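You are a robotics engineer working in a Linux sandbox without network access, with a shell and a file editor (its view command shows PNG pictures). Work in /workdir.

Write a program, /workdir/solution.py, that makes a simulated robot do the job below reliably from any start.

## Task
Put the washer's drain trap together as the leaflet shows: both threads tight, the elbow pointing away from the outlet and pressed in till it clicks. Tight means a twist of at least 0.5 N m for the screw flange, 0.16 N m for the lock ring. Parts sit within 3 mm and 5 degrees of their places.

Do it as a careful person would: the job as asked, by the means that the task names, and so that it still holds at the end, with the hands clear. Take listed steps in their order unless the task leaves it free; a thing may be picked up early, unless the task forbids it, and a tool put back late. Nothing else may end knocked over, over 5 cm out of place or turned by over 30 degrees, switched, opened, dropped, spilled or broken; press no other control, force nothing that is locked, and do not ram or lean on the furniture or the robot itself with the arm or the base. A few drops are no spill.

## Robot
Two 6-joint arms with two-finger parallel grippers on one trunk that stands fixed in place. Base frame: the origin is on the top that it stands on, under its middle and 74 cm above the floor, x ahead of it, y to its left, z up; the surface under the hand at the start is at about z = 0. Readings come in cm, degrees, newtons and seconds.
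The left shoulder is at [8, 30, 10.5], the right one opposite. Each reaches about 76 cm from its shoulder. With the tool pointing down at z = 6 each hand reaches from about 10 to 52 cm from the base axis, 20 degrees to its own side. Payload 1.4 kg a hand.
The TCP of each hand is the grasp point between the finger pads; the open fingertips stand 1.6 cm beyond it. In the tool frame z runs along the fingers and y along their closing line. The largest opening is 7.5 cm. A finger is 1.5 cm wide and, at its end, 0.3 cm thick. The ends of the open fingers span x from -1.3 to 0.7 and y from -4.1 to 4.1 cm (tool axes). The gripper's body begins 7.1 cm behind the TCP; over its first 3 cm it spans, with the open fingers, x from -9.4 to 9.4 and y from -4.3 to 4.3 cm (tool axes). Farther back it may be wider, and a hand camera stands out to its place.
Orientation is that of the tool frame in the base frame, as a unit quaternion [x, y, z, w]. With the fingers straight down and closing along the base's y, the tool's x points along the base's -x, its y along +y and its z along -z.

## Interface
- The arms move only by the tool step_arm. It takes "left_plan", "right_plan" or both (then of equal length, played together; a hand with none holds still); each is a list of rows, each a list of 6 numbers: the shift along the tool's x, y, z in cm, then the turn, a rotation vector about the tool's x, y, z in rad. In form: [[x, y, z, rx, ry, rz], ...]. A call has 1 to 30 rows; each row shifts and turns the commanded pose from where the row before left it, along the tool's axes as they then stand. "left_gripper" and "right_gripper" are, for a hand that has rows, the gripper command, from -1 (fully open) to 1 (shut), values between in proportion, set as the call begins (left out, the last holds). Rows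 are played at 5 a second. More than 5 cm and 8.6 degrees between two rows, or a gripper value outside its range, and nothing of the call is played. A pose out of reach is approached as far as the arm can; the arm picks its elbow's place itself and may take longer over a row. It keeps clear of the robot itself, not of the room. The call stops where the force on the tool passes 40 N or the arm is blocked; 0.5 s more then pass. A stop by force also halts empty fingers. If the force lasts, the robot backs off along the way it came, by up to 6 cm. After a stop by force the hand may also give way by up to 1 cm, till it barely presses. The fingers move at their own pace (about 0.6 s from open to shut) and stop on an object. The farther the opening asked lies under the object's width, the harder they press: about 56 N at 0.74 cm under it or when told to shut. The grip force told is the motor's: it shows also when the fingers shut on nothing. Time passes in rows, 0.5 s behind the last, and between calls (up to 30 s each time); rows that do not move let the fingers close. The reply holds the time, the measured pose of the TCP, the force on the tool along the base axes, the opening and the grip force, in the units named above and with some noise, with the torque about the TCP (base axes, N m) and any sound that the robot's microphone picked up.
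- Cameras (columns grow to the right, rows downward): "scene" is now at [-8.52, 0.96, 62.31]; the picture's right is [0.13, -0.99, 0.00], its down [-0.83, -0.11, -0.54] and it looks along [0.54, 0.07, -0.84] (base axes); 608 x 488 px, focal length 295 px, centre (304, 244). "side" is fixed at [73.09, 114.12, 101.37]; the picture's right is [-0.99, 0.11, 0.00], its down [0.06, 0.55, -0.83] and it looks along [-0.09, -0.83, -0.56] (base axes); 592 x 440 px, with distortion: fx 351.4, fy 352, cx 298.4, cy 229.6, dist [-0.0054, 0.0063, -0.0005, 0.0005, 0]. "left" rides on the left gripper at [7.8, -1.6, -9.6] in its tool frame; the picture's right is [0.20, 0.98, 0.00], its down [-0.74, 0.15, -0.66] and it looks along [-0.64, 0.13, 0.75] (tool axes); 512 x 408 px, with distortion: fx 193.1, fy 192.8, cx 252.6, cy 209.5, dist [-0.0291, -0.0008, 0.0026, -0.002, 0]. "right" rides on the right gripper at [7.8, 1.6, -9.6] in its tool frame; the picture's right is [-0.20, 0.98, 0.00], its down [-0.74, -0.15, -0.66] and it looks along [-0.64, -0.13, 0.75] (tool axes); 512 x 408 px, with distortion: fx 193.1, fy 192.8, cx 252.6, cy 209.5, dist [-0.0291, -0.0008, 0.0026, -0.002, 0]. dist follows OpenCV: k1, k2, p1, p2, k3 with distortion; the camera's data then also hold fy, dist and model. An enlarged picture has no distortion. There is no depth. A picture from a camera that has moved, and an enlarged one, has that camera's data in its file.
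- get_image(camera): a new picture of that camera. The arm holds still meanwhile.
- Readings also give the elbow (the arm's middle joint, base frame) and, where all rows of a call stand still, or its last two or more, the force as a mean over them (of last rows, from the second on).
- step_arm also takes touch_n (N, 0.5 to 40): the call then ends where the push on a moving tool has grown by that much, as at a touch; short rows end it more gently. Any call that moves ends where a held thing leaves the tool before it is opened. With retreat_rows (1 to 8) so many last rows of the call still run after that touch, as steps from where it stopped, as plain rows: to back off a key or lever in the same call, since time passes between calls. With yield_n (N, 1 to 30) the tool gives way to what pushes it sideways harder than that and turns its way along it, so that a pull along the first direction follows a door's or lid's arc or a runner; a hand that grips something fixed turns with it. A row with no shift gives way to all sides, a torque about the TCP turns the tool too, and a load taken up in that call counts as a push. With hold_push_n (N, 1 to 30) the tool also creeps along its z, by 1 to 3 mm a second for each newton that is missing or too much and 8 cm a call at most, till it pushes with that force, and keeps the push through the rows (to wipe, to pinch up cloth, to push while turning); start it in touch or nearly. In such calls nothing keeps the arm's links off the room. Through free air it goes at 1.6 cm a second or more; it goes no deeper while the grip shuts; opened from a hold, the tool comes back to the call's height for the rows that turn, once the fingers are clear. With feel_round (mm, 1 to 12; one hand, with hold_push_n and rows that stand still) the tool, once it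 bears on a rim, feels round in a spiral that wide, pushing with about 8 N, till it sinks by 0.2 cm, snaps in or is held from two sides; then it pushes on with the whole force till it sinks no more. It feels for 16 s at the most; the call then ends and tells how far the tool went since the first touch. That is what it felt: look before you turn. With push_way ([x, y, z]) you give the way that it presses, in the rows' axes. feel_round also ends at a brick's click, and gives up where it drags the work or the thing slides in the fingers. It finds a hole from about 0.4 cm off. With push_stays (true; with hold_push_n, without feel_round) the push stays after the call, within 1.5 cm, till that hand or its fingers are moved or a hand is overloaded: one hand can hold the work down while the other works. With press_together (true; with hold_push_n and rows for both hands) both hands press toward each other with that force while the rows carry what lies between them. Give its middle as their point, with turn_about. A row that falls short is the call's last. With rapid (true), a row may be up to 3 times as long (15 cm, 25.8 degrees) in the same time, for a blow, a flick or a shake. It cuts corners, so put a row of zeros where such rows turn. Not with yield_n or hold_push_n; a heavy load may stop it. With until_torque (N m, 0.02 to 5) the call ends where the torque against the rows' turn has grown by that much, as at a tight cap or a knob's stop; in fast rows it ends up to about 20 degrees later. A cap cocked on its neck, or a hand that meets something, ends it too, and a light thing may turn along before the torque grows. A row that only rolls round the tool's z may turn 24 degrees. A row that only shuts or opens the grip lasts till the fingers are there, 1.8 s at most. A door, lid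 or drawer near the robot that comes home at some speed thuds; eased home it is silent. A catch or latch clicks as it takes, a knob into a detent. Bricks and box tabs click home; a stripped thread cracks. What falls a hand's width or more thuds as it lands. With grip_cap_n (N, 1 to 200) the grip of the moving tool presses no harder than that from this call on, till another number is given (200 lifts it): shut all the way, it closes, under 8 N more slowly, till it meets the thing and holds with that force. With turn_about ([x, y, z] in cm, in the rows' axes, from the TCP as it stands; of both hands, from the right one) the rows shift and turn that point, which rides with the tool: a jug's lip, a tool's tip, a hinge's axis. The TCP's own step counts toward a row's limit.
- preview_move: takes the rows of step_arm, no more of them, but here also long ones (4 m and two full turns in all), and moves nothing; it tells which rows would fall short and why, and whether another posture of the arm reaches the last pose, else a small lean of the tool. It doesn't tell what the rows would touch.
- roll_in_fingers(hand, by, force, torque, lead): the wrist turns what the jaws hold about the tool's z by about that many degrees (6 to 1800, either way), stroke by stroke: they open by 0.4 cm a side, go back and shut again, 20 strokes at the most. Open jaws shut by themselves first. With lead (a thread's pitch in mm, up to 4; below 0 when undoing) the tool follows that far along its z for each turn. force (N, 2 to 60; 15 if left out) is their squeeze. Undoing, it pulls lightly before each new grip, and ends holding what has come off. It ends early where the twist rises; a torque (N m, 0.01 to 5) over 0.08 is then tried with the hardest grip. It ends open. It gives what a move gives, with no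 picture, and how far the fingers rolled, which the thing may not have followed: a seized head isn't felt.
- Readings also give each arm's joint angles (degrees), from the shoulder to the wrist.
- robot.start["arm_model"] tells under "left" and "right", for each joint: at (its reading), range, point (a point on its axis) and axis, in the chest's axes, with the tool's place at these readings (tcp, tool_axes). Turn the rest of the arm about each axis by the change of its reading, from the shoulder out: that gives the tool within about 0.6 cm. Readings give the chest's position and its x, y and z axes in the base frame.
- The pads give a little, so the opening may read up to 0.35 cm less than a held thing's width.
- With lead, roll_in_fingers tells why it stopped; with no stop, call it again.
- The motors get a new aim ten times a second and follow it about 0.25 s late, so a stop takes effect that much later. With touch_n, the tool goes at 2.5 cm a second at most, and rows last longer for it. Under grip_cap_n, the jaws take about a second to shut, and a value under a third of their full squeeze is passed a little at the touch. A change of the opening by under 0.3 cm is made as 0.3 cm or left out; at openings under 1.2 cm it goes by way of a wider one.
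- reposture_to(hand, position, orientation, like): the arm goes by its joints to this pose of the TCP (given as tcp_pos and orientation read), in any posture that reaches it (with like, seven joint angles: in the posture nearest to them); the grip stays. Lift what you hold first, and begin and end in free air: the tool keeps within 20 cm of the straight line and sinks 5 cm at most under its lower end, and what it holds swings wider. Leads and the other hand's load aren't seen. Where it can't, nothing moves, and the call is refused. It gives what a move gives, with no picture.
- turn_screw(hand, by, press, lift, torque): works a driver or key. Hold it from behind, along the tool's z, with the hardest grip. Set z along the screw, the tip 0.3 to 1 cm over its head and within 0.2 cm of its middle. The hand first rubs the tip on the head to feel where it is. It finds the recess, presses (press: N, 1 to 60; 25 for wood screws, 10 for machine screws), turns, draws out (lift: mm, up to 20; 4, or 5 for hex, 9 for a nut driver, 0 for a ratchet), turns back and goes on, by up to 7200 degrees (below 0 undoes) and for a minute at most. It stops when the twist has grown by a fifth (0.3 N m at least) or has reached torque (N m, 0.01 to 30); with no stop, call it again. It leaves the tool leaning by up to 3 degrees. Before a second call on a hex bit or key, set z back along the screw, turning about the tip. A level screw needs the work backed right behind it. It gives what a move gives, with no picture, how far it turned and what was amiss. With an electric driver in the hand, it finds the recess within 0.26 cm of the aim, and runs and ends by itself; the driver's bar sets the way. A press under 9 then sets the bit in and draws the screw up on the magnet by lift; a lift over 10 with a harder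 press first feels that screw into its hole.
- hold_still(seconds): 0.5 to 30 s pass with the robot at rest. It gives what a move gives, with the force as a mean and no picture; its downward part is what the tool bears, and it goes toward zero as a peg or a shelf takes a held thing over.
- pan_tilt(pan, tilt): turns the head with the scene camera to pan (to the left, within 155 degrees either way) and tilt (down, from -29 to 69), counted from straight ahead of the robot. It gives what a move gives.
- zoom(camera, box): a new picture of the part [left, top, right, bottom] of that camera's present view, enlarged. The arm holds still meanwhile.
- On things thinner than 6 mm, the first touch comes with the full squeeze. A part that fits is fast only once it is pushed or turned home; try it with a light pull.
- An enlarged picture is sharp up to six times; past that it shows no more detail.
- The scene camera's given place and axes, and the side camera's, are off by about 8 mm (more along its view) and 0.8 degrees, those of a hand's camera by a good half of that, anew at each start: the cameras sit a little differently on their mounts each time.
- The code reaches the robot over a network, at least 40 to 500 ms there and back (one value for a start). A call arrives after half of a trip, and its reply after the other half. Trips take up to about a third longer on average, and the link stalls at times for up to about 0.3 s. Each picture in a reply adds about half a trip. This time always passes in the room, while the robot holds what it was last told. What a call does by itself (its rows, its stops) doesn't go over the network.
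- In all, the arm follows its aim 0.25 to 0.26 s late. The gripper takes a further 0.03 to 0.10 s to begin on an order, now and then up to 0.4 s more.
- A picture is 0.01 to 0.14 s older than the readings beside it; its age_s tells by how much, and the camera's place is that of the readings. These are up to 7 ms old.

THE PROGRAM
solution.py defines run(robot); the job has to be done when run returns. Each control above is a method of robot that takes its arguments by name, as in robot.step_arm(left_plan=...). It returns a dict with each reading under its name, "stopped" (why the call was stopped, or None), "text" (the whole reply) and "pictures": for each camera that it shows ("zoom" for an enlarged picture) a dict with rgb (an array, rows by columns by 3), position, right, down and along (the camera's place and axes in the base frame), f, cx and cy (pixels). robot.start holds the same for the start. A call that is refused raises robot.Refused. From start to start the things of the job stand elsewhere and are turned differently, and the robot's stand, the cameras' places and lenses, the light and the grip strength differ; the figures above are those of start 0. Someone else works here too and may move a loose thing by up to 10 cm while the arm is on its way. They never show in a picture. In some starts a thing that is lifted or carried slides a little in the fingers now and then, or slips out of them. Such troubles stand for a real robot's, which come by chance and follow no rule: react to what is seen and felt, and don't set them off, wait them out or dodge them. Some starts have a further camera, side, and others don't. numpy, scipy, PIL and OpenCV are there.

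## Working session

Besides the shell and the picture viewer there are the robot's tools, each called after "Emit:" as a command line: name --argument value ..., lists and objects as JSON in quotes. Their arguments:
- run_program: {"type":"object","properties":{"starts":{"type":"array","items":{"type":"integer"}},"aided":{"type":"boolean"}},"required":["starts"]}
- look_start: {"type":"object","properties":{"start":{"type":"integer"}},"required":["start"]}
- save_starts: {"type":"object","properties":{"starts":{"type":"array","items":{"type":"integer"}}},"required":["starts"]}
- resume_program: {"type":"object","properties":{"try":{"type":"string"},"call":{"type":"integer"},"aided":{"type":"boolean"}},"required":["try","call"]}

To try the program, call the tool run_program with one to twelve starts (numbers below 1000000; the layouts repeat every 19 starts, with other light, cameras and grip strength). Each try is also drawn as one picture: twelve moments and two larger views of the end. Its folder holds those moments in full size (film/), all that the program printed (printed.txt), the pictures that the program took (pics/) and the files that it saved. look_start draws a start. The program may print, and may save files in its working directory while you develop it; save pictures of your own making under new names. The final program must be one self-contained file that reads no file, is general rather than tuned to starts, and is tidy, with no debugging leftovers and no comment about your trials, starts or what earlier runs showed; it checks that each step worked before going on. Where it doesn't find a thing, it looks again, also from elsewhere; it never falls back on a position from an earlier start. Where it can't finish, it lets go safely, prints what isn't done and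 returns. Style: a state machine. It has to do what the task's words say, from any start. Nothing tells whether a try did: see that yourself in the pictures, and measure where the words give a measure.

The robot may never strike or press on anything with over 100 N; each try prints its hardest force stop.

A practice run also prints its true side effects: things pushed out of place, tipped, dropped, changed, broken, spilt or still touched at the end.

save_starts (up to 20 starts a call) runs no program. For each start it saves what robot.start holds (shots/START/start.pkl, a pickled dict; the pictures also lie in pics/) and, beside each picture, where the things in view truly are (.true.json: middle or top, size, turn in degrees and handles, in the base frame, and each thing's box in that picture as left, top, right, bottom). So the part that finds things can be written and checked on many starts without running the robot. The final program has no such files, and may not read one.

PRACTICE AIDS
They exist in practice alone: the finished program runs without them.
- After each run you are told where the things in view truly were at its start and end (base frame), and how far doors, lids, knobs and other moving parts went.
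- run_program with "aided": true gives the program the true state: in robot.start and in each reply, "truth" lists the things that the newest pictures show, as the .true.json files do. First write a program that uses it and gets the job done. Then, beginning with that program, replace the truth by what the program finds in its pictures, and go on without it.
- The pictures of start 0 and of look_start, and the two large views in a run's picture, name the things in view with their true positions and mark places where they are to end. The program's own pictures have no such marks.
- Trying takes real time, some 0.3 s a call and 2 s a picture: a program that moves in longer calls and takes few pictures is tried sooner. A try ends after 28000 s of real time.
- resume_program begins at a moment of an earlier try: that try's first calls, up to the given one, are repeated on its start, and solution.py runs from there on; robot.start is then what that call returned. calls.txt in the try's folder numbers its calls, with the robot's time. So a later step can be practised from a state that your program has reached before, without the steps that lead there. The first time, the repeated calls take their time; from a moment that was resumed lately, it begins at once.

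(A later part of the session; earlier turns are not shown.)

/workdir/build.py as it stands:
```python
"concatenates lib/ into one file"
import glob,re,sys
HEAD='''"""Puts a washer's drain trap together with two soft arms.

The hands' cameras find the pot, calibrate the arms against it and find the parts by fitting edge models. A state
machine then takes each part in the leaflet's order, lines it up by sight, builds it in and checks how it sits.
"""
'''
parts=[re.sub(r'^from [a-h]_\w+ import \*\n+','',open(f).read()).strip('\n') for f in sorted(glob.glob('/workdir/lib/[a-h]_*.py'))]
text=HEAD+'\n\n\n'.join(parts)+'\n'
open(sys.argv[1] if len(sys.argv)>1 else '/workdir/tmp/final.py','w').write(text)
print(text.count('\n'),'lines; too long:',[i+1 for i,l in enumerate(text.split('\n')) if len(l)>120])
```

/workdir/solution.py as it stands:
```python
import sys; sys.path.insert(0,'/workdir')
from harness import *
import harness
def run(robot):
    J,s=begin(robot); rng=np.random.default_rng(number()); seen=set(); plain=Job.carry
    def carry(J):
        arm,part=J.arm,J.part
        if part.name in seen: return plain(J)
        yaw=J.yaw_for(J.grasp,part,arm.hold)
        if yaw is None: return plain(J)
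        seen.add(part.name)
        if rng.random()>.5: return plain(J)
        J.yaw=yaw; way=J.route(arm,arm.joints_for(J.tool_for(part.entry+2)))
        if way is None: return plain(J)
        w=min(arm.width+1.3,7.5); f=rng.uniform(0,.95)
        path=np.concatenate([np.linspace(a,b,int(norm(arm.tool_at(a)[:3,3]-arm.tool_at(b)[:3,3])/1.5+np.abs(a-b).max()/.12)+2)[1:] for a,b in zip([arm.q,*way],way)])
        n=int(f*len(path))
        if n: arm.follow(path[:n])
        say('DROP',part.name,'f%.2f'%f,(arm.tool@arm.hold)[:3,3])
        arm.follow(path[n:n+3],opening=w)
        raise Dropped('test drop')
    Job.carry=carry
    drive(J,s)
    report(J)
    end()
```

```bash
cd /workdir && ls && python build.py /workdir/tmp/solution_047.py && wc -l tmp/solution_047.py && cp tmp/solution_047.py solution.py && ls runs | tail -15
```

```text
__pycache__
build.py
dev.py
dev_solution.py
droptest.py
findtest.py
fulldrop.py
harness.py
ins.sh
lib
mont.py
pics
plot.py
rec.py
runs
sh.sh
shots
show.sh
solution.py
src
start0
tmp
2214 lines; too long: []
2214 tmp/solution_047.py
046_start83
046_start84
046_start85
047_start86
047_start87
047_start88
047_start89
047_start90
047_start91
047_start92
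047_start93
047_start94
047_start95
047_start97
047_start98
```

```bash
cd /workdir && cat lib/d_things.py lib/g_hands.py
```

```text
from c_vision import *


# ------------------------------------------------------------------------------------------------------------ things
# The station's frame has its origin on the table under the pot's axis and its y along the outlet.

BOARD_TOP = .9
BOARD_X, BOARD_Y = (-15.5, 11.5), (-30., 30.)
RAILS = np.array([3.5, 21., 2.1])   # the middle of the top of the gasket's two rails
PEG = np.array([-12., -5., BOARD_TOP])      # the foot of the peg on which the elbow may stand
AWAY = -90 * DEG    # the heading that leads away from the outlet
EMPTY = .12         # fingers that open less hold nothing


def post(x, y, radius, top, mark=1.):
    return Placed(Lathe([(0, 0, 0), (radius, 0, 0), (radius, top, mark), (0, top, 0)]), shift(x, y))


def both_sides(a, b):
    return (a, b), (-b, -a)


POT = [Lathe([(0, 2.93, 0), (4.83, 2.93, 1), (4.83, 9.25, 0), (5.7, 9.25, 1), (5.7, 9.8, 1), (4.7, 9.8, .5),
              (4.7, 10.1, 1), (4.43, 10.1, 1), (4.43, 4.6, 0), (3.75, 4.6, 0), (2.97, 3.95, 0), (2.97, 3.5, 0),
              (0, 3.5, 0)]),
       Placed(Lathe([(0, 4.6, 0), (2.4, 4.6, 0), (2.4, 8.6, 1), (0, 8.6, 0)]), pose(turn(0, -90 * DEG), (0, 0, 6.5)))]
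STATION = Shape(*POT,
                block(BOARD_X, BOARD_Y, (0, BOARD_TOP), .5),
                block((-6.5, 6.5), (-7.5, 7.5), (0, 2.9), .5),
                *[block((-6.5, 6.5), ys, (0, 2.8), 1) for ys in both_sides(7.55, 8.7)],
                *[block(xs, (-5, 5), (0, 2.8), 1) for xs in both_sides(6.55, 7.7)],
                *[Placed(block((-6.5, 6.5), ys, (-RAILS[2], 0), 1), pose(p=RAILS)) for ys in both_sides(3, 4.1)],
                post(*PEG[:2], 1., 2.9), post(6.5, -24.5, 1.58, 2.9))


def prism(width, section):
    """A body along y whose first side is marked."""
    corners = [(x, y, z) for x, z in section for y in (-width / 2, width / 2)]
    return Hull(corners, [(0, 1), (0, 2), (1, 3), (2, 3)])


# The leaflet on its stand, and all that lies behind its face; the origin is in the middle of its lower edge.
LEAFLET = Shape(prism(42, [(0, 0), (15.1, 26.3), (19.3, 0)]), tint='white')
FAR_SIDE = Shape(prism(200, [(0, 0), (14, 26.5), (50, 26.5), (50, 0)]))


class Grip:
    """A round stretch that the fingers may take across its axis, the z of `frame`. The fingertips reach `depth` past
    the frame's origin and like to lean by `pitch` from the axis; a wall that is pinched lies `aside` of it. A grip
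    without a pitch only serves to set a part down in a better way; a `soft` stretch gives under the fingers."""

    def __init__(self, frame, width, depth, pitch=22, aside=0., step=10, cost=0., soft=False):
        self.frame, self.width, self.aside, self.soft, self.builds = frame, width, aside, soft, pitch is not None
        self.centre = np.array([.07 - .44 * depth, 0, 1.57 - depth])
        pitches = pitch + np.arange(-30, 71, 5) if self.builds else np.arange(-175, 180, 10)
        headings, pitches = (each.ravel() for each in np.meshgrid(np.arange(0, 360, step), pitches))
        self.costs = cost + (np.abs(pitches - pitch) / 10 if self.builds else 4 + np.abs(pitches) / 25)
        self.tools = self.tool(headings * DEG, pitches * DEG)

    def tool(self, heading, pitch):
        return self.frame @ spin(heading) @ shift(y=self.aside) @ pose(turn(1, np.pi - pitch)) @ pose(p=-self.centre)

    def fits(self, opening):
        return max(self.width - .6 - 1.5 * self.soft, EMPTY) < opening < self.width + .3


def wall(height, radius, width, depth, **options):
    """The grips on a round wall, with either finger inside."""
    return [Grip(shift(z=height), width, depth, aside=aside, **options) for aside in (radius, -radius)]


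class Part(Shape):
    """A part of the trap. Its frame is upright when it is built in, with the origin under its axis."""

    def __init__(self, name, *solids, rests, grips, force, heights, leans=(0, 18), match=.42, twist=0., **looks):
        super().__init__(*solids, **looks)
        self.name, self.grips, self.force = name, grips, force
        self.entry, self.release, self.seat = heights   # at which it meets the others, is let go, is home
        self.twist = twist                              # N m to which its thread is drawn up
        self.match = match                              # the least score at which it counts as seen
        self.rests = np.array(rests) * DEG              # the tilts at which it lies on a flat top,
        self.leans = np.array(leans) * DEG              # and by which it may lean on something besides

    def suits(self, found):
        """Whether a fit has the part's colour. The pale ones are too like the pot to be told by it."""
        return found.colour >= {'black': .4, 'blue': .05, 'green': .05, 'orange': .05}.get(self.tint, 0)

    def unrest(self, R):
        """A cost for setting it down in these turns: for the rest it would fall into, and for how far it falls."""
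        if self is ELBOW:
            return 8 * np.arccos(np.clip(R[:, 2] @ turn(0, self.rests[1:])[:, 2].T, -1, 1)).min(1)
        slants = np.abs(np.arccos(np.clip(R[:, 2, 2:], -1, 1)) - self.rests)
        foot = norm(self.skin[self.skin[:, 2] < .15, :2]).max()
        return np.where(slants < .65 * np.arctan2(foot, self.centre[2]), 10 * (self.rests + slants), np.inf).min(1)

    def turns(self, rest, step, leans):
        """The ways it may lie at one of its rests, `step` apart in heading and leaning on something as told."""
        turns = []
        for lean in leans:
            sides = 1 if not lean else 6 if self is ELBOW else 2 if np.sin(rest) > .1 else 1
            for side in np.arange(sides) * 2 * np.pi / sides:
                R = rot(lean * turn(2, side)[:, 0]) @ turn(0, rest)
                same = self is not ELBOW and abs(R[2, 2]) > .999
                turns += [R] if same else list(turn(2, np.arange(0, 2 * np.pi, step)) @ R)
        return turns


CUP = Part('cup',
           Lathe([(0, 0, 0), (2.69, 0, -.6), (2.9, .29, -.6), (2.9, 5.55, -1), (2.85, 5.6, 1), (2.58, 5.6, 1),
                  (2.58, .3, 0), (0, .3, 0)]),
           tint='white', rests=(0, 90, 180), force=15, heights=(10.1, 3.8, 3.5),
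           grips=[Grip(shift(z=5.), 5.8, .6), Grip(shift(z=4.5), 5.8, .6, None),
                  Grip(shift(z=1.8), 5.8, .6, None, cost=1.5)])
GASKET = Part('gasket',
              Lathe([(4.96, 0, -1), (5.63, 0, -1), (5.7, .07, -1), (5.7, .53, -1), (5.63, .6, -1), (4.96, .6, -1),
                     (4.89, .53, -1), (4.89, .07, -1)]),
              tint='black', plain=True, rests=(0,), leans=(0, 18, 34, 50, 66, 82), force=20,
              heights=(10.55, 10.5, 9.7), grips=wall(.45, 5.3, .8, .2, pitch=10))
FLANGE = Part('flange',
              Lathe([(2.01, 0, 0), (4.3, 0, .6), (4.3, 1.25, 0), (5.8, 1.25, 1), (5.8, 1.56, -1), (5.72, 1.64, 1),
                     (2.77, 1.64, 0), (2.77, 3.6, 0), (2.49, 3.6, 0), (2.49, 4.7, -1), (2.39, 4.8, 1), (2.01, 4.8, 1)]),
              tint='cream', match=.33, rests=(0, 180, 136), leans=(0, 18, 38), force=40, twist=.75,
              heights=(10.1, 9.5, 9.1), grips=[Grip(shift(z=3.), 5.5, .6), *wall(4.2, 2.25, .5, .5, cost=3)])
PIPE = Part('pipe',
            Lathe([(1.62, 0, 0), (1.86, 0, -.6), (1.95, .1, -.6), (1.95, 8.57, 0), (2.38, 8.57, .7), (2.38, 9.34, -1),
                   (2.32, 9.4, .7), (2.04, 9.4, .6), (2.04, 9.06, 0), (1.75, 9.06, -.4), (1.62, 8.85, .4)]),
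            tint='blue', rests=(0, 87, 180), leans=(0, 18, 38), force=20, heights=(13.9, 6.4, 5.35),
            grips=[Grip(shift(z=9.), 4.8, .45), Grip(shift(z=6.), 3.9, .6, None), Grip(shift(z=2.), 3.9, .6, None)])
BASKET = Part('basket',
              Lathe([(0, 0, 0), (1.31, 0, -.4), (1.48, .39, -.4), (1.5, 3.1, 0), (1.91, 3.1, 1), (1.91, 3.46, 1),
                     (1.28, 3.46, 1), (1.28, .3, 0), (0, .3, 0)]),
              block((-.5, .5), (-.5, .5), (.3, 5.3)),
              tint='green', rests=(0, 79, 135), force=25, heights=(14.6, 12.6, 11.05),
              grips=[Grip(shift(z=3.3), 3.85, .35), Grip(shift(z=3.3), 3.85, .45, None),
                     Grip(shift(z=.9), 3., .5, None)])
RING = Part('lock ring',
            Lathe([(2.5, 0, 0), (2.97, .08, -.4), (2.97, 1.64, 0), (2.94, 1.64, 0), (2.36, 3.4, 1), (1.95, 3.4, 1),
                   (1.95, 2.4, .5), (2.5, 2.4, 0)]),
            tint='orange', rests=(0, 90, 180), force=25, twist=.3, heights=(14.75, 13.6, 13.),
            grips=[Grip(shift(z=1.2), 5.9, .5), *wall(3., 2.25, .65, .4, cost=3), Grip(shift(z=.8), 5.9, .5, None)])
BUSH = Part('bush',
            Lathe([(1.48, 0, -.5), (1.71, 0, -.6), (1.81, .1, -.6), (1.81, 1.45, 0), (2.3, 1.45, -1), (2.3, 2.12, -1),
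                   (2.22, 2.2, 1), (1.65, 2.2, -1), (1.48, 2., 1)]),
            tint='black', rests=(0, 71, 180), force=12, heights=(16.4, 15.55, 14.95),
            grips=[*wall(1.95, 1.8, 1., .3), Grip(shift(z=1.8), 4.6, .4, None, soft=True),
                   Grip(shift(z=.7), 3.6, .4, None, cost=1.5, soft=True)])
HOSE_LEG = pose(turn(1, 90 * DEG), (0, 0, 4.46))
ELBOW = Part('elbow',
             Lathe([(1.1, 0, 1), (1.34, 0, -1), (1.44, .1, -1), (1.44, 1.97, 0), (1.78, 1.97, 1), (1.78, 2.47, .7),
                    (1.52, 2.47, 0), (1.52, 3.16, 0), (1.1, 3.16, 0)]),
             Bend((1.3, 0, 3.16), -X, Z, 1.3, 1.52),
             Placed(Lathe([(1.06, 1.3, 0), (1.52, 1.3, 0), (1.52, 3.8, .5), (1.32, 3.82, 0), (1.32, 4.44, 0),
                           (1.42, 4.44, -1), (1.32, 5.25, 0), (1.42, 5.25, -1), (1.27, 6.03, -1), (1.06, 6.03, 1)]),
                    HOSE_LEG),
             tint='grey', match=.3, rests=(0, 97, -97), force=40, heights=(17.15, 15.6, 15.15),
             grips=[Grip(shift(.5, 0, 4.1), 3.1, .9, step=180), Grip(HOSE_LEG @ shift(z=3.), 3.1, .55, 80, step=5),
                    Grip(shift(z=1.1), 3.2, .55, None)])
PARTS = [CUP, GASKET, FLANGE, PIPE, BASKET, RING, BUSH, ELBOW]


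def hand_shape(width):
    """The gripper in the tool's frame. Of the fingers the contour shows; the rest only hides things."""
    tip = [(.68, 0, 1.57), (.68, .28, 1.57), (-.55, 0, 1.57), (-.55, .28, 1.57)]
    knee = [(.67, .76, -1.08), (.67, .08, -1.08), (-2.9, .76, -1.08), (-2.9, .1, -1.08)]
    root = [(.69, 2.19, -4.57), (.58, .21, -4.57), (-5.29, .24, -3.8), (-5.29, 2.19, -4.57),
            (.69, 2.29, -7.1), (.58, .21, -7.1), (-6.5, 2.19, -7.1), (-6.5, .21, -7.1)]
    pieces = [(tip + knee, [(0, 1), (0, 2), (1, 4), (0, 5), (2, 7), (1, 3)]), (knee + root, [(0, 4), (1, 5), (3, 6)])]
    fingers = [Hull((np.array(corners) + Y * width / 2) * [1, side, 1], lines)
               for corners, lines in pieces for side in (1, -1)]
    return Shape(*fingers, block((-9.4, -.6), (-width / 2 - 2, width / 2 + 2), (-8.4, -5.5)),
                 block((-9.4, 1), (-4.6, 4.6), (-8.4, -6.9)), block((-7.4, -1.4), (-3, 3), (-20, -8)), plain=True)
from f_scene import *


# ---------------------------------------------------------------------------------------------------------- handling

YAWS = np.arange(-180, 180, 10) * DEG
SPARE = 1.6         # by how much the open fingers clear a part
PRESS = 30.         # N that the elbow's catch may ask for
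DETOUR = 6.         # the cost of a grasp that only serves to set a part down elsewhere


class Missing(Trouble):
    """A part is not where it was believed to be."""


@dataclass
class Grasp:
    arm: Arm
    grip: Grip
    tool: np.ndarray        # in the part's frame

    @property
    def opening(self):
        return min(self.grip.width + SPARE, WIDEST)

    def over(self, T, height):
        """The tool's pose for a part at T, drawn back as nearly upward as the fingers' plane allows."""
        tool = T @ self.tool
        return pose(p=np.multiply.outer(height, unit(Z - tool[:3, 1] * tool[2, 1]))) @ tool

    def is_like(self, other, T):
        """Whether it is much the same, for a part at T, as another grasp that is given in the station's frame."""
        twist = twist_to(T @ self.tool, other.tool, other.tool[:3, 3])
        return self.arm is other.arm and norm(twist[:3]) < 3 and norm(twist[3:]) < 20 * DEG

    def can_press(self, q):
        leads = self.arm.leads(q, self.grip.centre, PRESS)
        return self.grip is ELBOW.grips[0] and self.arm.chain.margin(q + leads) > 1 * DEG


def cramp(arm, tools):
    """A cost for tool poses that grows toward the joints' ends; infinite beyond them."""
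    q = arm.joints_for(tools)
    margin = arm.chain.margin(q)
    return np.where(margin > 3 * DEG, np.maximum(15 * DEG - margin, 0) / (6 * DEG) + .3 * np.abs(q[..., 5]), np.inf)


def yaw_costs(part, yaws):
    return np.abs(wrap(yaws - AWAY)) * (part is ELBOW)


def off_course(T):
    """The turn that would point the elbow away from the outlet."""
    return wrap(AWAY - heading_of(T[:3, 0]))


def keep_heading(part, T, like):
    """The pose of a round part, turned about its axis to be nearest to another pose."""
    if part is ELBOW:
        return T
    R = T[:3, :3].T @ like[:3, :3]
    return T @ spin(np.arctan2(R[1, 0] - R[0, 1], R[0, 0] + R[1, 1]))


class Hands(Scene):
    """Plans grasps, takes parts up and measures them."""

    def __init__(self, robot):
        super().__init__(robot)
        self.arm = self.arms[0]     # the one at work
        self.tried = []             # grasps, in the station's frame

    # -- planning

    def yaw_for(self, grasp, part, hold):
        """The best heading for building in a part that is held like that, or None."""
        arm, heights = grasp.arm, np.array([[part.release], [part.entry + 2]])
        tools = shift(z=heights) @ spin(YAWS) @ inv(hold)
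        costs = cramp(arm, tools).max(0) + yaw_costs(part, YAWS)
        for k in np.argsort(costs)[:min(12, np.isfinite(costs).sum()) * grasp.grip.builds]:
            gaps = self.clearance(arm, arm.joints_for(tools[:, k]), grasp.grip.width + .3, [part], False, False)
            if (gaps > [0, 1]).all():
                return YAWS[k]
        return None

    def options(self, part, T):
        """The grasps of a part at a pose that the arms reach, with their costs, cheapest first."""
        options = []
        for arm, grip in product(self.arms, part.grips):
            tools = T @ grip.tools
            costs = grip.costs + np.maximum(cramp(arm, tools), cramp(arm, shift(z=4.) @ tools))
            costs += max(norm(T[:3, 3] - arm.base) - 35, 0) / 20
            costs += 4 * np.abs(tools[:, 2, 1]) + np.where(tools[:, 2, 2] < -.35, 1 + tools[:, 2, 2], np.inf)
            usable = np.flatnonzero(np.isfinite(costs))
            places = shift(z=part.entry + 2) @ spin(YAWS[::2, None]) @ grip.tools[usable]
            building = (cramp(arm, places) + yaw_costs(part, YAWS[::2, None])).min(0, initial=DETOUR)
            costs = costs[usable] + building * grip.builds
            options += [(cost, Grasp(arm, grip, grip.tools[k])) for cost, k in zip(costs, usable)]
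        return sorted(options, key=itemgetter(0))

    def grasps(self, part, T):
        """Yields grasps that differ and have room, best first. Those like one that has failed come later."""
< truncated lines 274-275 >
...  for cost, grasp in self.options(part, T) + [(np.inf, None)]:
            while rated and rated[0][0] < cost:
                best = rated.pop(0)[1]
                if not any(best.is_like(other, T) for other in given):
                    given.append(replace(best, tool=T @ best.tool))
                    yield best
            room = self.room_for(grasp, part, T) if grasp else 0.
            if room > .1:
                cost += 1.5 * max(1.2 - room, 0) + self.crowding(grasp, T)
                cost += 2 * sum(grasp.is_like(other, T) for other in self.tried)
                cost += DETOUR * (self.yaw_for(grasp, part, inv(grasp.tool)) is None)
                insort(rated, (cost, grasp), key=itemgetter(0))

    def crowding(self, grasp, T):
        """A cost for a hand that comes near an arm's base, which the robot is shy of."""
        centres, radii = grasp.arm.balls(grasp.arm.joints_for(T @ grasp.tool), grasp.opening)
        return max(9 - min((norm((centres - arm.base)[:, :2]) - radii)[:-12].min() for arm in self.arms), 0)

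    def room_for(self, grasp, part, T):
        """The gap that a hand leaves to other things while it comes down on a part."""
        q = grasp.arm.joints_for(grasp.over(T, np.array([0, .7, 1.5, 2.5, 4])))
        if grasp.arm.chain.margin(q).min() < 1 * DEG:
            return -1.
        centres, radii = grasp.arm.balls(q, grasp.opening)
        if (part.gap(apply(inv(T), centres.reshape(-1, 3))).reshape(len(q), -1) - radii).min() < .05:
            return -1.
        return self.clearance(grasp.arm, q[::2], grasp.opening, [part], False, False).min()

    def sweep(self, arm, part, height):
        """The pitch that allows the widest stroke round a threaded part on the trap, and that stroke's headings."""
        headings, best = heading_of(-arm.base) + np.arange(90, -91, -3) * DEG, (0., [])
        for pitch in np.array([22, 27, 17, 32, 38, 45]) * DEG:
            q = arm.joints_for(shift(z=height) @ part.grips[0].tool(headings, pitch))
            free = arm.chain.margin(q) > 5 * DEG
            if len(best[1]) > 30 and pitch > 35 * DEG or not free.any():
                continue
            free[free] = self.clearance(arm, q[free], WIDEST, [part]) > .4
            for run in np.split(np.arange(len(free)), np.flatnonzero(~free)):
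                if free[run].sum() > len(best[1]) + 3:
                    best = pitch, headings[run[free[run]]]
        if not len(best[1]):
            raise Trouble('the %s arm cannot turn the %s' % (arm.side, part.name))
        return best

    def stroke(self, T):
        """A grasp of the elbow on the trap, and the angles through which it can turn it toward its heading."""
        grip, need, options = ELBOW.grips[0], off_course(T), []
        for arm, total in product(self.arms, (need, need - np.copysign(2 * np.pi, need))):
            angles = np.linspace(0, total, int(abs(total) / (3 * DEG)) + 2)
            tools = spin(angles[:, None]) @ T @ grip.tools
            costs = np.maximum.accumulate(np.maximum(cramp(arm, tools), cramp(arm, shift(z=2.) @ tools)))
            for k, count in enumerate(np.isfinite(costs).sum(0)):
                if count > 1:
                    grasp, end = Grasp(arm, grip, grip.tools[k]), arm.joints_for(tools[count - 1, k])
                    last = count == len(angles) and grasp.can_press(end)
                    effort = arm.leads(end, grip.centre, PRESS) ** 2 @ STIFFNESS if last else 12
                    cost = 10 * abs(total - angles[count - 1]) + abs(total) + effort + .3 * costs[count - 1, k]
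                    options.append((cost + .1 * grip.costs[k], grasp, angles[:count]))
        for _, grasp, angles in sorted(options, key=itemgetter(0)):
            path = grasp.arm.joints_for(spin(angles[::-3]) @ T @ grasp.tool)
            if min(self.room_for(grasp, ELBOW, T), *self.clearance(grasp.arm, path, 5., [ELBOW], False, False)) > .3:
                return grasp, angles
        raise Trouble('no way to turn the elbow')

    def free_spots(self, part):
        """Points on the table or the board, and what share of a part's radius is not free round each."""
        places = grid((-26, BOARD_X[1] - 3), (-26, 27), 1.5)
        spokes = midpoints(7)[:, None, None] * turn(2, midpoints(16) * 2 * np.pi)[:, :, 0]
        rings = places[:, None, None] + (part.radius + .8) * spokes
        places[:, 2] = ground(places)
        free = self.gaps_to_things(rings + Z * (ground(rings)[..., None] + 1.1)) > 1
        lack = 1 - np.cumprod((free & (ground(rings) == places[:, 2, None, None])).all(2), 1).mean(1)
        if part is GASKET:
            places, lack = np.r_[places, [RAILS]], np.r_[lack, 0]
        return places[lack < .5], lack[lack < .5]

    def berth(self, arm):
        """A pose in which to let go of the part in the hand, so that it comes to rest as well as can be."""
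        part, count, uniform = arm.load, 12000, self.random.uniform
        places, lack = self.free_spots(part)
        if not len(places):
            raise Trouble('no room to set the %s down' % part.name)
        picks = self.random.choice(len(places), count, p=.01 ** lack / (.01 ** lack).sum())
        places, lack = places[picks], lack[picks]
        R = turn(2, uniform(-np.pi, np.pi, count)) @ turn(1, np.pi + uniform(-1.3, 1.3, count)) @ arm.hold[:3, :3]
        places[:, 2] -= (R[:, 2] @ (part.skin - part.centre).T).min(1)
        poses = pose(R, places) @ pose(p=-part.centre)
        tools = poses @ inv(arm.hold)
        costs = np.maximum(cramp(arm, tools), cramp(arm, shift(z=4.) @ tools)) + part.unrest(R) + 25 * lack
        costs += norm(places - apply(arm.tool @ arm.hold, part.centre)) / 15
        costs += 2 * (R[..., 2] * unit((places - arm.base) * [1, 1, 0])).sum(1) * (part is not ELBOW)
        costs -= self.gaps_to_things(places * [1, 1, 0] + 8 * Z).clip(0, 7)
        for batch in np.array_split(np.argsort(costs), count // 60):
            batch = batch[np.isfinite(costs[batch])]
            if len(batch):
                free = self.clearance(arm, arm.joints_for(tools[batch]), arm.width + 2, (), False, False) > .3
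                free &= self.gaps_to_things(apply(poses[batch], part.skin[::3]) + .5 * Z).min(1) > .3
                if free.any():
                    return poses[batch[free][0]]
        raise Trouble('no place to set the %s down' % part.name)

    # -- taking

    def see_part(self, views, part, guesses, doubt, reach, broods=1):
        """The pose of a part near the guesses, or None. Less will do for one that the fingers are felt to hold."""
        found = locate(views, part, guesses, doubt, reach, .07, broods)
        if found.score < part.match + .05:
            wider = locate(views, part, guesses, 8 * doubt, reach + .7, .07, broods + 3)
            found = wider if wider.score > found.score + .04 and wider.evidence > found.evidence else found
        held = any(arm.load is part and arm.width > EMPTY for arm in self.arms)
        seen = found.score > .2 if held else found.score > min(.8 * part.match, .27) and part.suits(found)
        return keep_heading(part, found.pose, guesses[0]) if seen and found.share > .15 else None

    def refresh(self, arm, part):
        """Measures a loose part against the hand that is about to take it."""
        guess = self.poses[part]
        view = self.snap(arm, apply(guess, part.centre), part.radius + 1.5)
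        view.slack = ANCHORED_SLACK
        T = self.see_part([view], part, [guess], spread([.3, .3, .15], 3 * DEG), 1.5)
        if T is None:
            raise Missing('the %s is not where it was' % part.name)
        self.poses[part] = T
        return T

    def drift(self, arm, part):
        """Where the trap, with a part on it, stands by an arm's own reckoning."""
        view = self.anchored(arm, apply(self.poses[part], part.centre), part.radius)
        return arm.tool @ arm.mount @ inv(view.camera)

    def approach(self, part, grasps):
        """Brings a hand over a part, for the first of the grasps that it can get to."""
        for grasp in grasps:
            arm = grasp.arm
            *overs, at = arm.joints_for(grasp.over(self.poses[part], np.array([9., 7, 5.5, 4, -1.5])))
            overs = np.array(overs)
            overs = overs[(arm.chain.margin(overs) > 1 * DEG) & (self.clearance(arm, overs, with_other=False) > .6)]
            if len(overs):
                self.make_room(arm)
                arm.resync()
                arm.open(grasp.opening)
                way = self.route(arm, overs[0])
                if way is not None and self.gap_to_other(arm, *arm.balls(at)) > 1.5 and arm.would_follow([*way, at]):
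                    self.arm = arm
                    self.take(arm, way)
                    return grasp
        raise Trouble('no way to take the %s' % part.name)

    def seize(self, grasp, part, on_trap):
        """Comes down on a part, shuts the fingers on it and checks their width."""
        arm = grasp.arm
        T = self.poses[part] if on_trap else self.refresh(arm, part)
        arm.glide(grasp.over(T, 3.))
        T = self.drift(arm, part) @ T if on_trap else self.refresh(arm, part)
        if self.room_for(grasp, part, self.poses[part]) < 0:
            raise Trouble('no room for the fingers at the %s' % part.name)
        arm.glide(grasp.over(T, 1.6), .7)
        arm.settle(grasp.over(T, 1.6), grasp.grip.centre, .15)
        arm.glide(grasp.over(T, .45), .4)
        arm.settle(grasp.over(T, 0), grasp.grip.centre)
        if norm(arm.tool[:3, 3] - grasp.over(T, 0)[:3, 3]) > .4:
            raise Trouble('the fingers did not get round the %s' % part.name)
        arm.shut(5 if grasp.grip.soft else part.force)
        if not grasp.grip.fits(arm.width):
            raise Trouble('the fingers did not take the %s' % part.name)
        arm.load, arm.hold = part, inv(arm.tool) @ T
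        del self.poses[part]

    def lift(self, arm, height=3.5):
        """Raises the part in the hand by a height, and at least clear of the trap if it is there."""
        T = arm.tool @ arm.hold
        if norm(T[:2, 3]) < 5:
            height = max(height, arm.load.entry + 1.2 - T[2, 3])
        arm.glide(shift(z=height) @ arm.tool, .6)

    def rise(self, arm):
        """Raises an empty hand above the things on the table, by the shoulder alone."""
        q = arm.q - np.outer(np.arange(0, 50, 2) * DEG, np.eye(6)[1])
        free = arm.chain.margin(q[1:]) > min(arm.chain.margin(arm.q), .05) - .01
        self.take(arm, q[1:][free & (arm.tool_at(q)[:-1, 2, 3] < TALLEST + 3)][-1:])

    def release(self, arm, T):
        """Opens the fingers on a part that then lies at T; only a little inside the pot or a bore."""
        tight = arm.width < 2.5 or arm.load is CUP and norm(T[:2, 3]) < 2
        arm.relax()
        arm.open(arm.width + (.8 if tight else SPARE + .2))
        self.poses[arm.load], arm.load = T, None

    def back_off(self, arm, distance=4.):
        """Draws the fingers off whatever is between them, within their own plane and as nearly upward as can be."""
        ways = turn(1, np.arange(-100, 101, 10) * DEG) @ -Z @ arm.tool[:3, :3].T
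        q = arm.joints_for(pose(p=ways[:, None] * np.linspace(.25, 1, 4)[:, None] * distance) @ arm.tool)
        free = arm.chain.margin(q).min(1) > 0
        if not free.any():
            raise Trouble('the %s arm cannot draw back' % arm.side)
        gaps = self.clearance(arm, q[free].reshape(-1, 6)).reshape(-1, 4)
        merit = 2 * np.minimum(gaps.min(1), .2) + .3 * np.minimum(gaps[:, -1], 2) + 2 * ways[free, 2]
        arm.glide(pose(p=ways[free][merit.argmax()] * distance) @ arm.tool, .7)

    def feel(self, arm, widely=False):
        """Finds how the part sits in the fingers."""
        part, guess = arm.load, arm.tool @ arm.hold
        view = self.snap(arm, apply(guess, part.centre), part.radius + 1 + widely)
        view.slack = ANCHORED_SLACK
        doubt = spread(.25, np.array([3, 8, 3]) * DEG, arm.tool[:3, :3]) * (1 + 5 * widely)
        T = self.see_part([view], part, [guess], doubt, 1. + widely, 2 + 3 * widely)
        if T is None or arm.width < EMPTY:
            raise Missing('the %s is not in the fingers' % part.name)
        arm.hold = inv(arm.tool) @ T

    # -- measuring at the trap

    def anchored(self, arm, point, radius):
        """A view of the trap whose camera pose is set right by the trap's own edges."""
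        low = np.array([0, 0, 7.])
        view = self.snap(arm, (point + low) / 2, max(7.5, norm(point - low) / 2 + radius))
        trap = Shape(STATION, *[Placed(part, self.poses[part]) for part in self.built])
        riding = [(shape, T) for shape, T in view.blockers if shape is not STATION and shape not in self.built]
        view.blockers, view.slack = riding, spread(.01, .05 * DEG)
        doubt = spread(.3, 1 * DEG)
        found = locate([view], trap, [np.eye(4)], doubt, 1., .08, 0, point)
        if found.score < .4:
            view.blockers, view.slack = self.blockers(), doubt
            return view
        view.camera = inv(found.pose) @ view.camera
        view.slack = inv(found.information + inv(doubt)) + ANCHORED_SLACK
        view.blockers = self.blockers()
        k = self.arms.index(arm)
        view.blockers[k] = view.blockers[k][0], inv(found.pose) @ view.blockers[k][1]
        return view

    def measure(self, part, guesses, doubt, reach=.8, broods=1):
        """The pose of a part at the trap, from both hands' cameras; None if they don't show it there."""
        point = apply(guesses[0], part.centre)
        views = [self.anchored(arm, point, part.radius + reach - .8) for arm in self.arms if self.faces(arm, point)]
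        T = self.see_part(views, part, guesses, doubt, reach, broods) if views else None
        return None if T is None or apply(T, part.centre)[2] < part.seat + part.centre[2] - .7 else T

    def search_trap(self, arm, part):
        """Looks for a part in or on the trap."""
        self.make_room(arm)
        self.aim(arm, part.entry * Z, 24, 60 * DEG, radius=5, of=PARTS + [STATION])
        self.watch(arm, part.entry, 35 * DEG)
        guesses = [shift(z=z) @ spin(yaw) for z in (part.entry, part.release, part.seat)
                   for yaw in (YAWS[::3] if part is ELBOW else [0.])]
        T = self.measure(part, guesses, spread(.6, 10 * DEG), 2.5, 5)
        if T is not None:
            self.poses[part] = T
        return T is not None

    @staticmethod
    def faces(arm, point):
        local = apply(inv(arm.tool @ arm.mount), point)
        return 4 < local[2] < 40 and abs(local[0]) < local[2] and abs(local[1]) < .85 * local[2]

    def watch(self, arm, height, elevation=25 * DEG):
        """Has the other arm look at the trap from the side."""
        watcher, point = self.other(arm), np.array([0, 0, height])
        beside = heading_of((arm.tool @ arm.mount)[:3, 3]) + np.pi / 2 * np.sign(arm.chain.base[1])
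        return self.aim(watcher, point, 26, elevation, beside, radius=4, of=PARTS + [STATION], room=2.)
```

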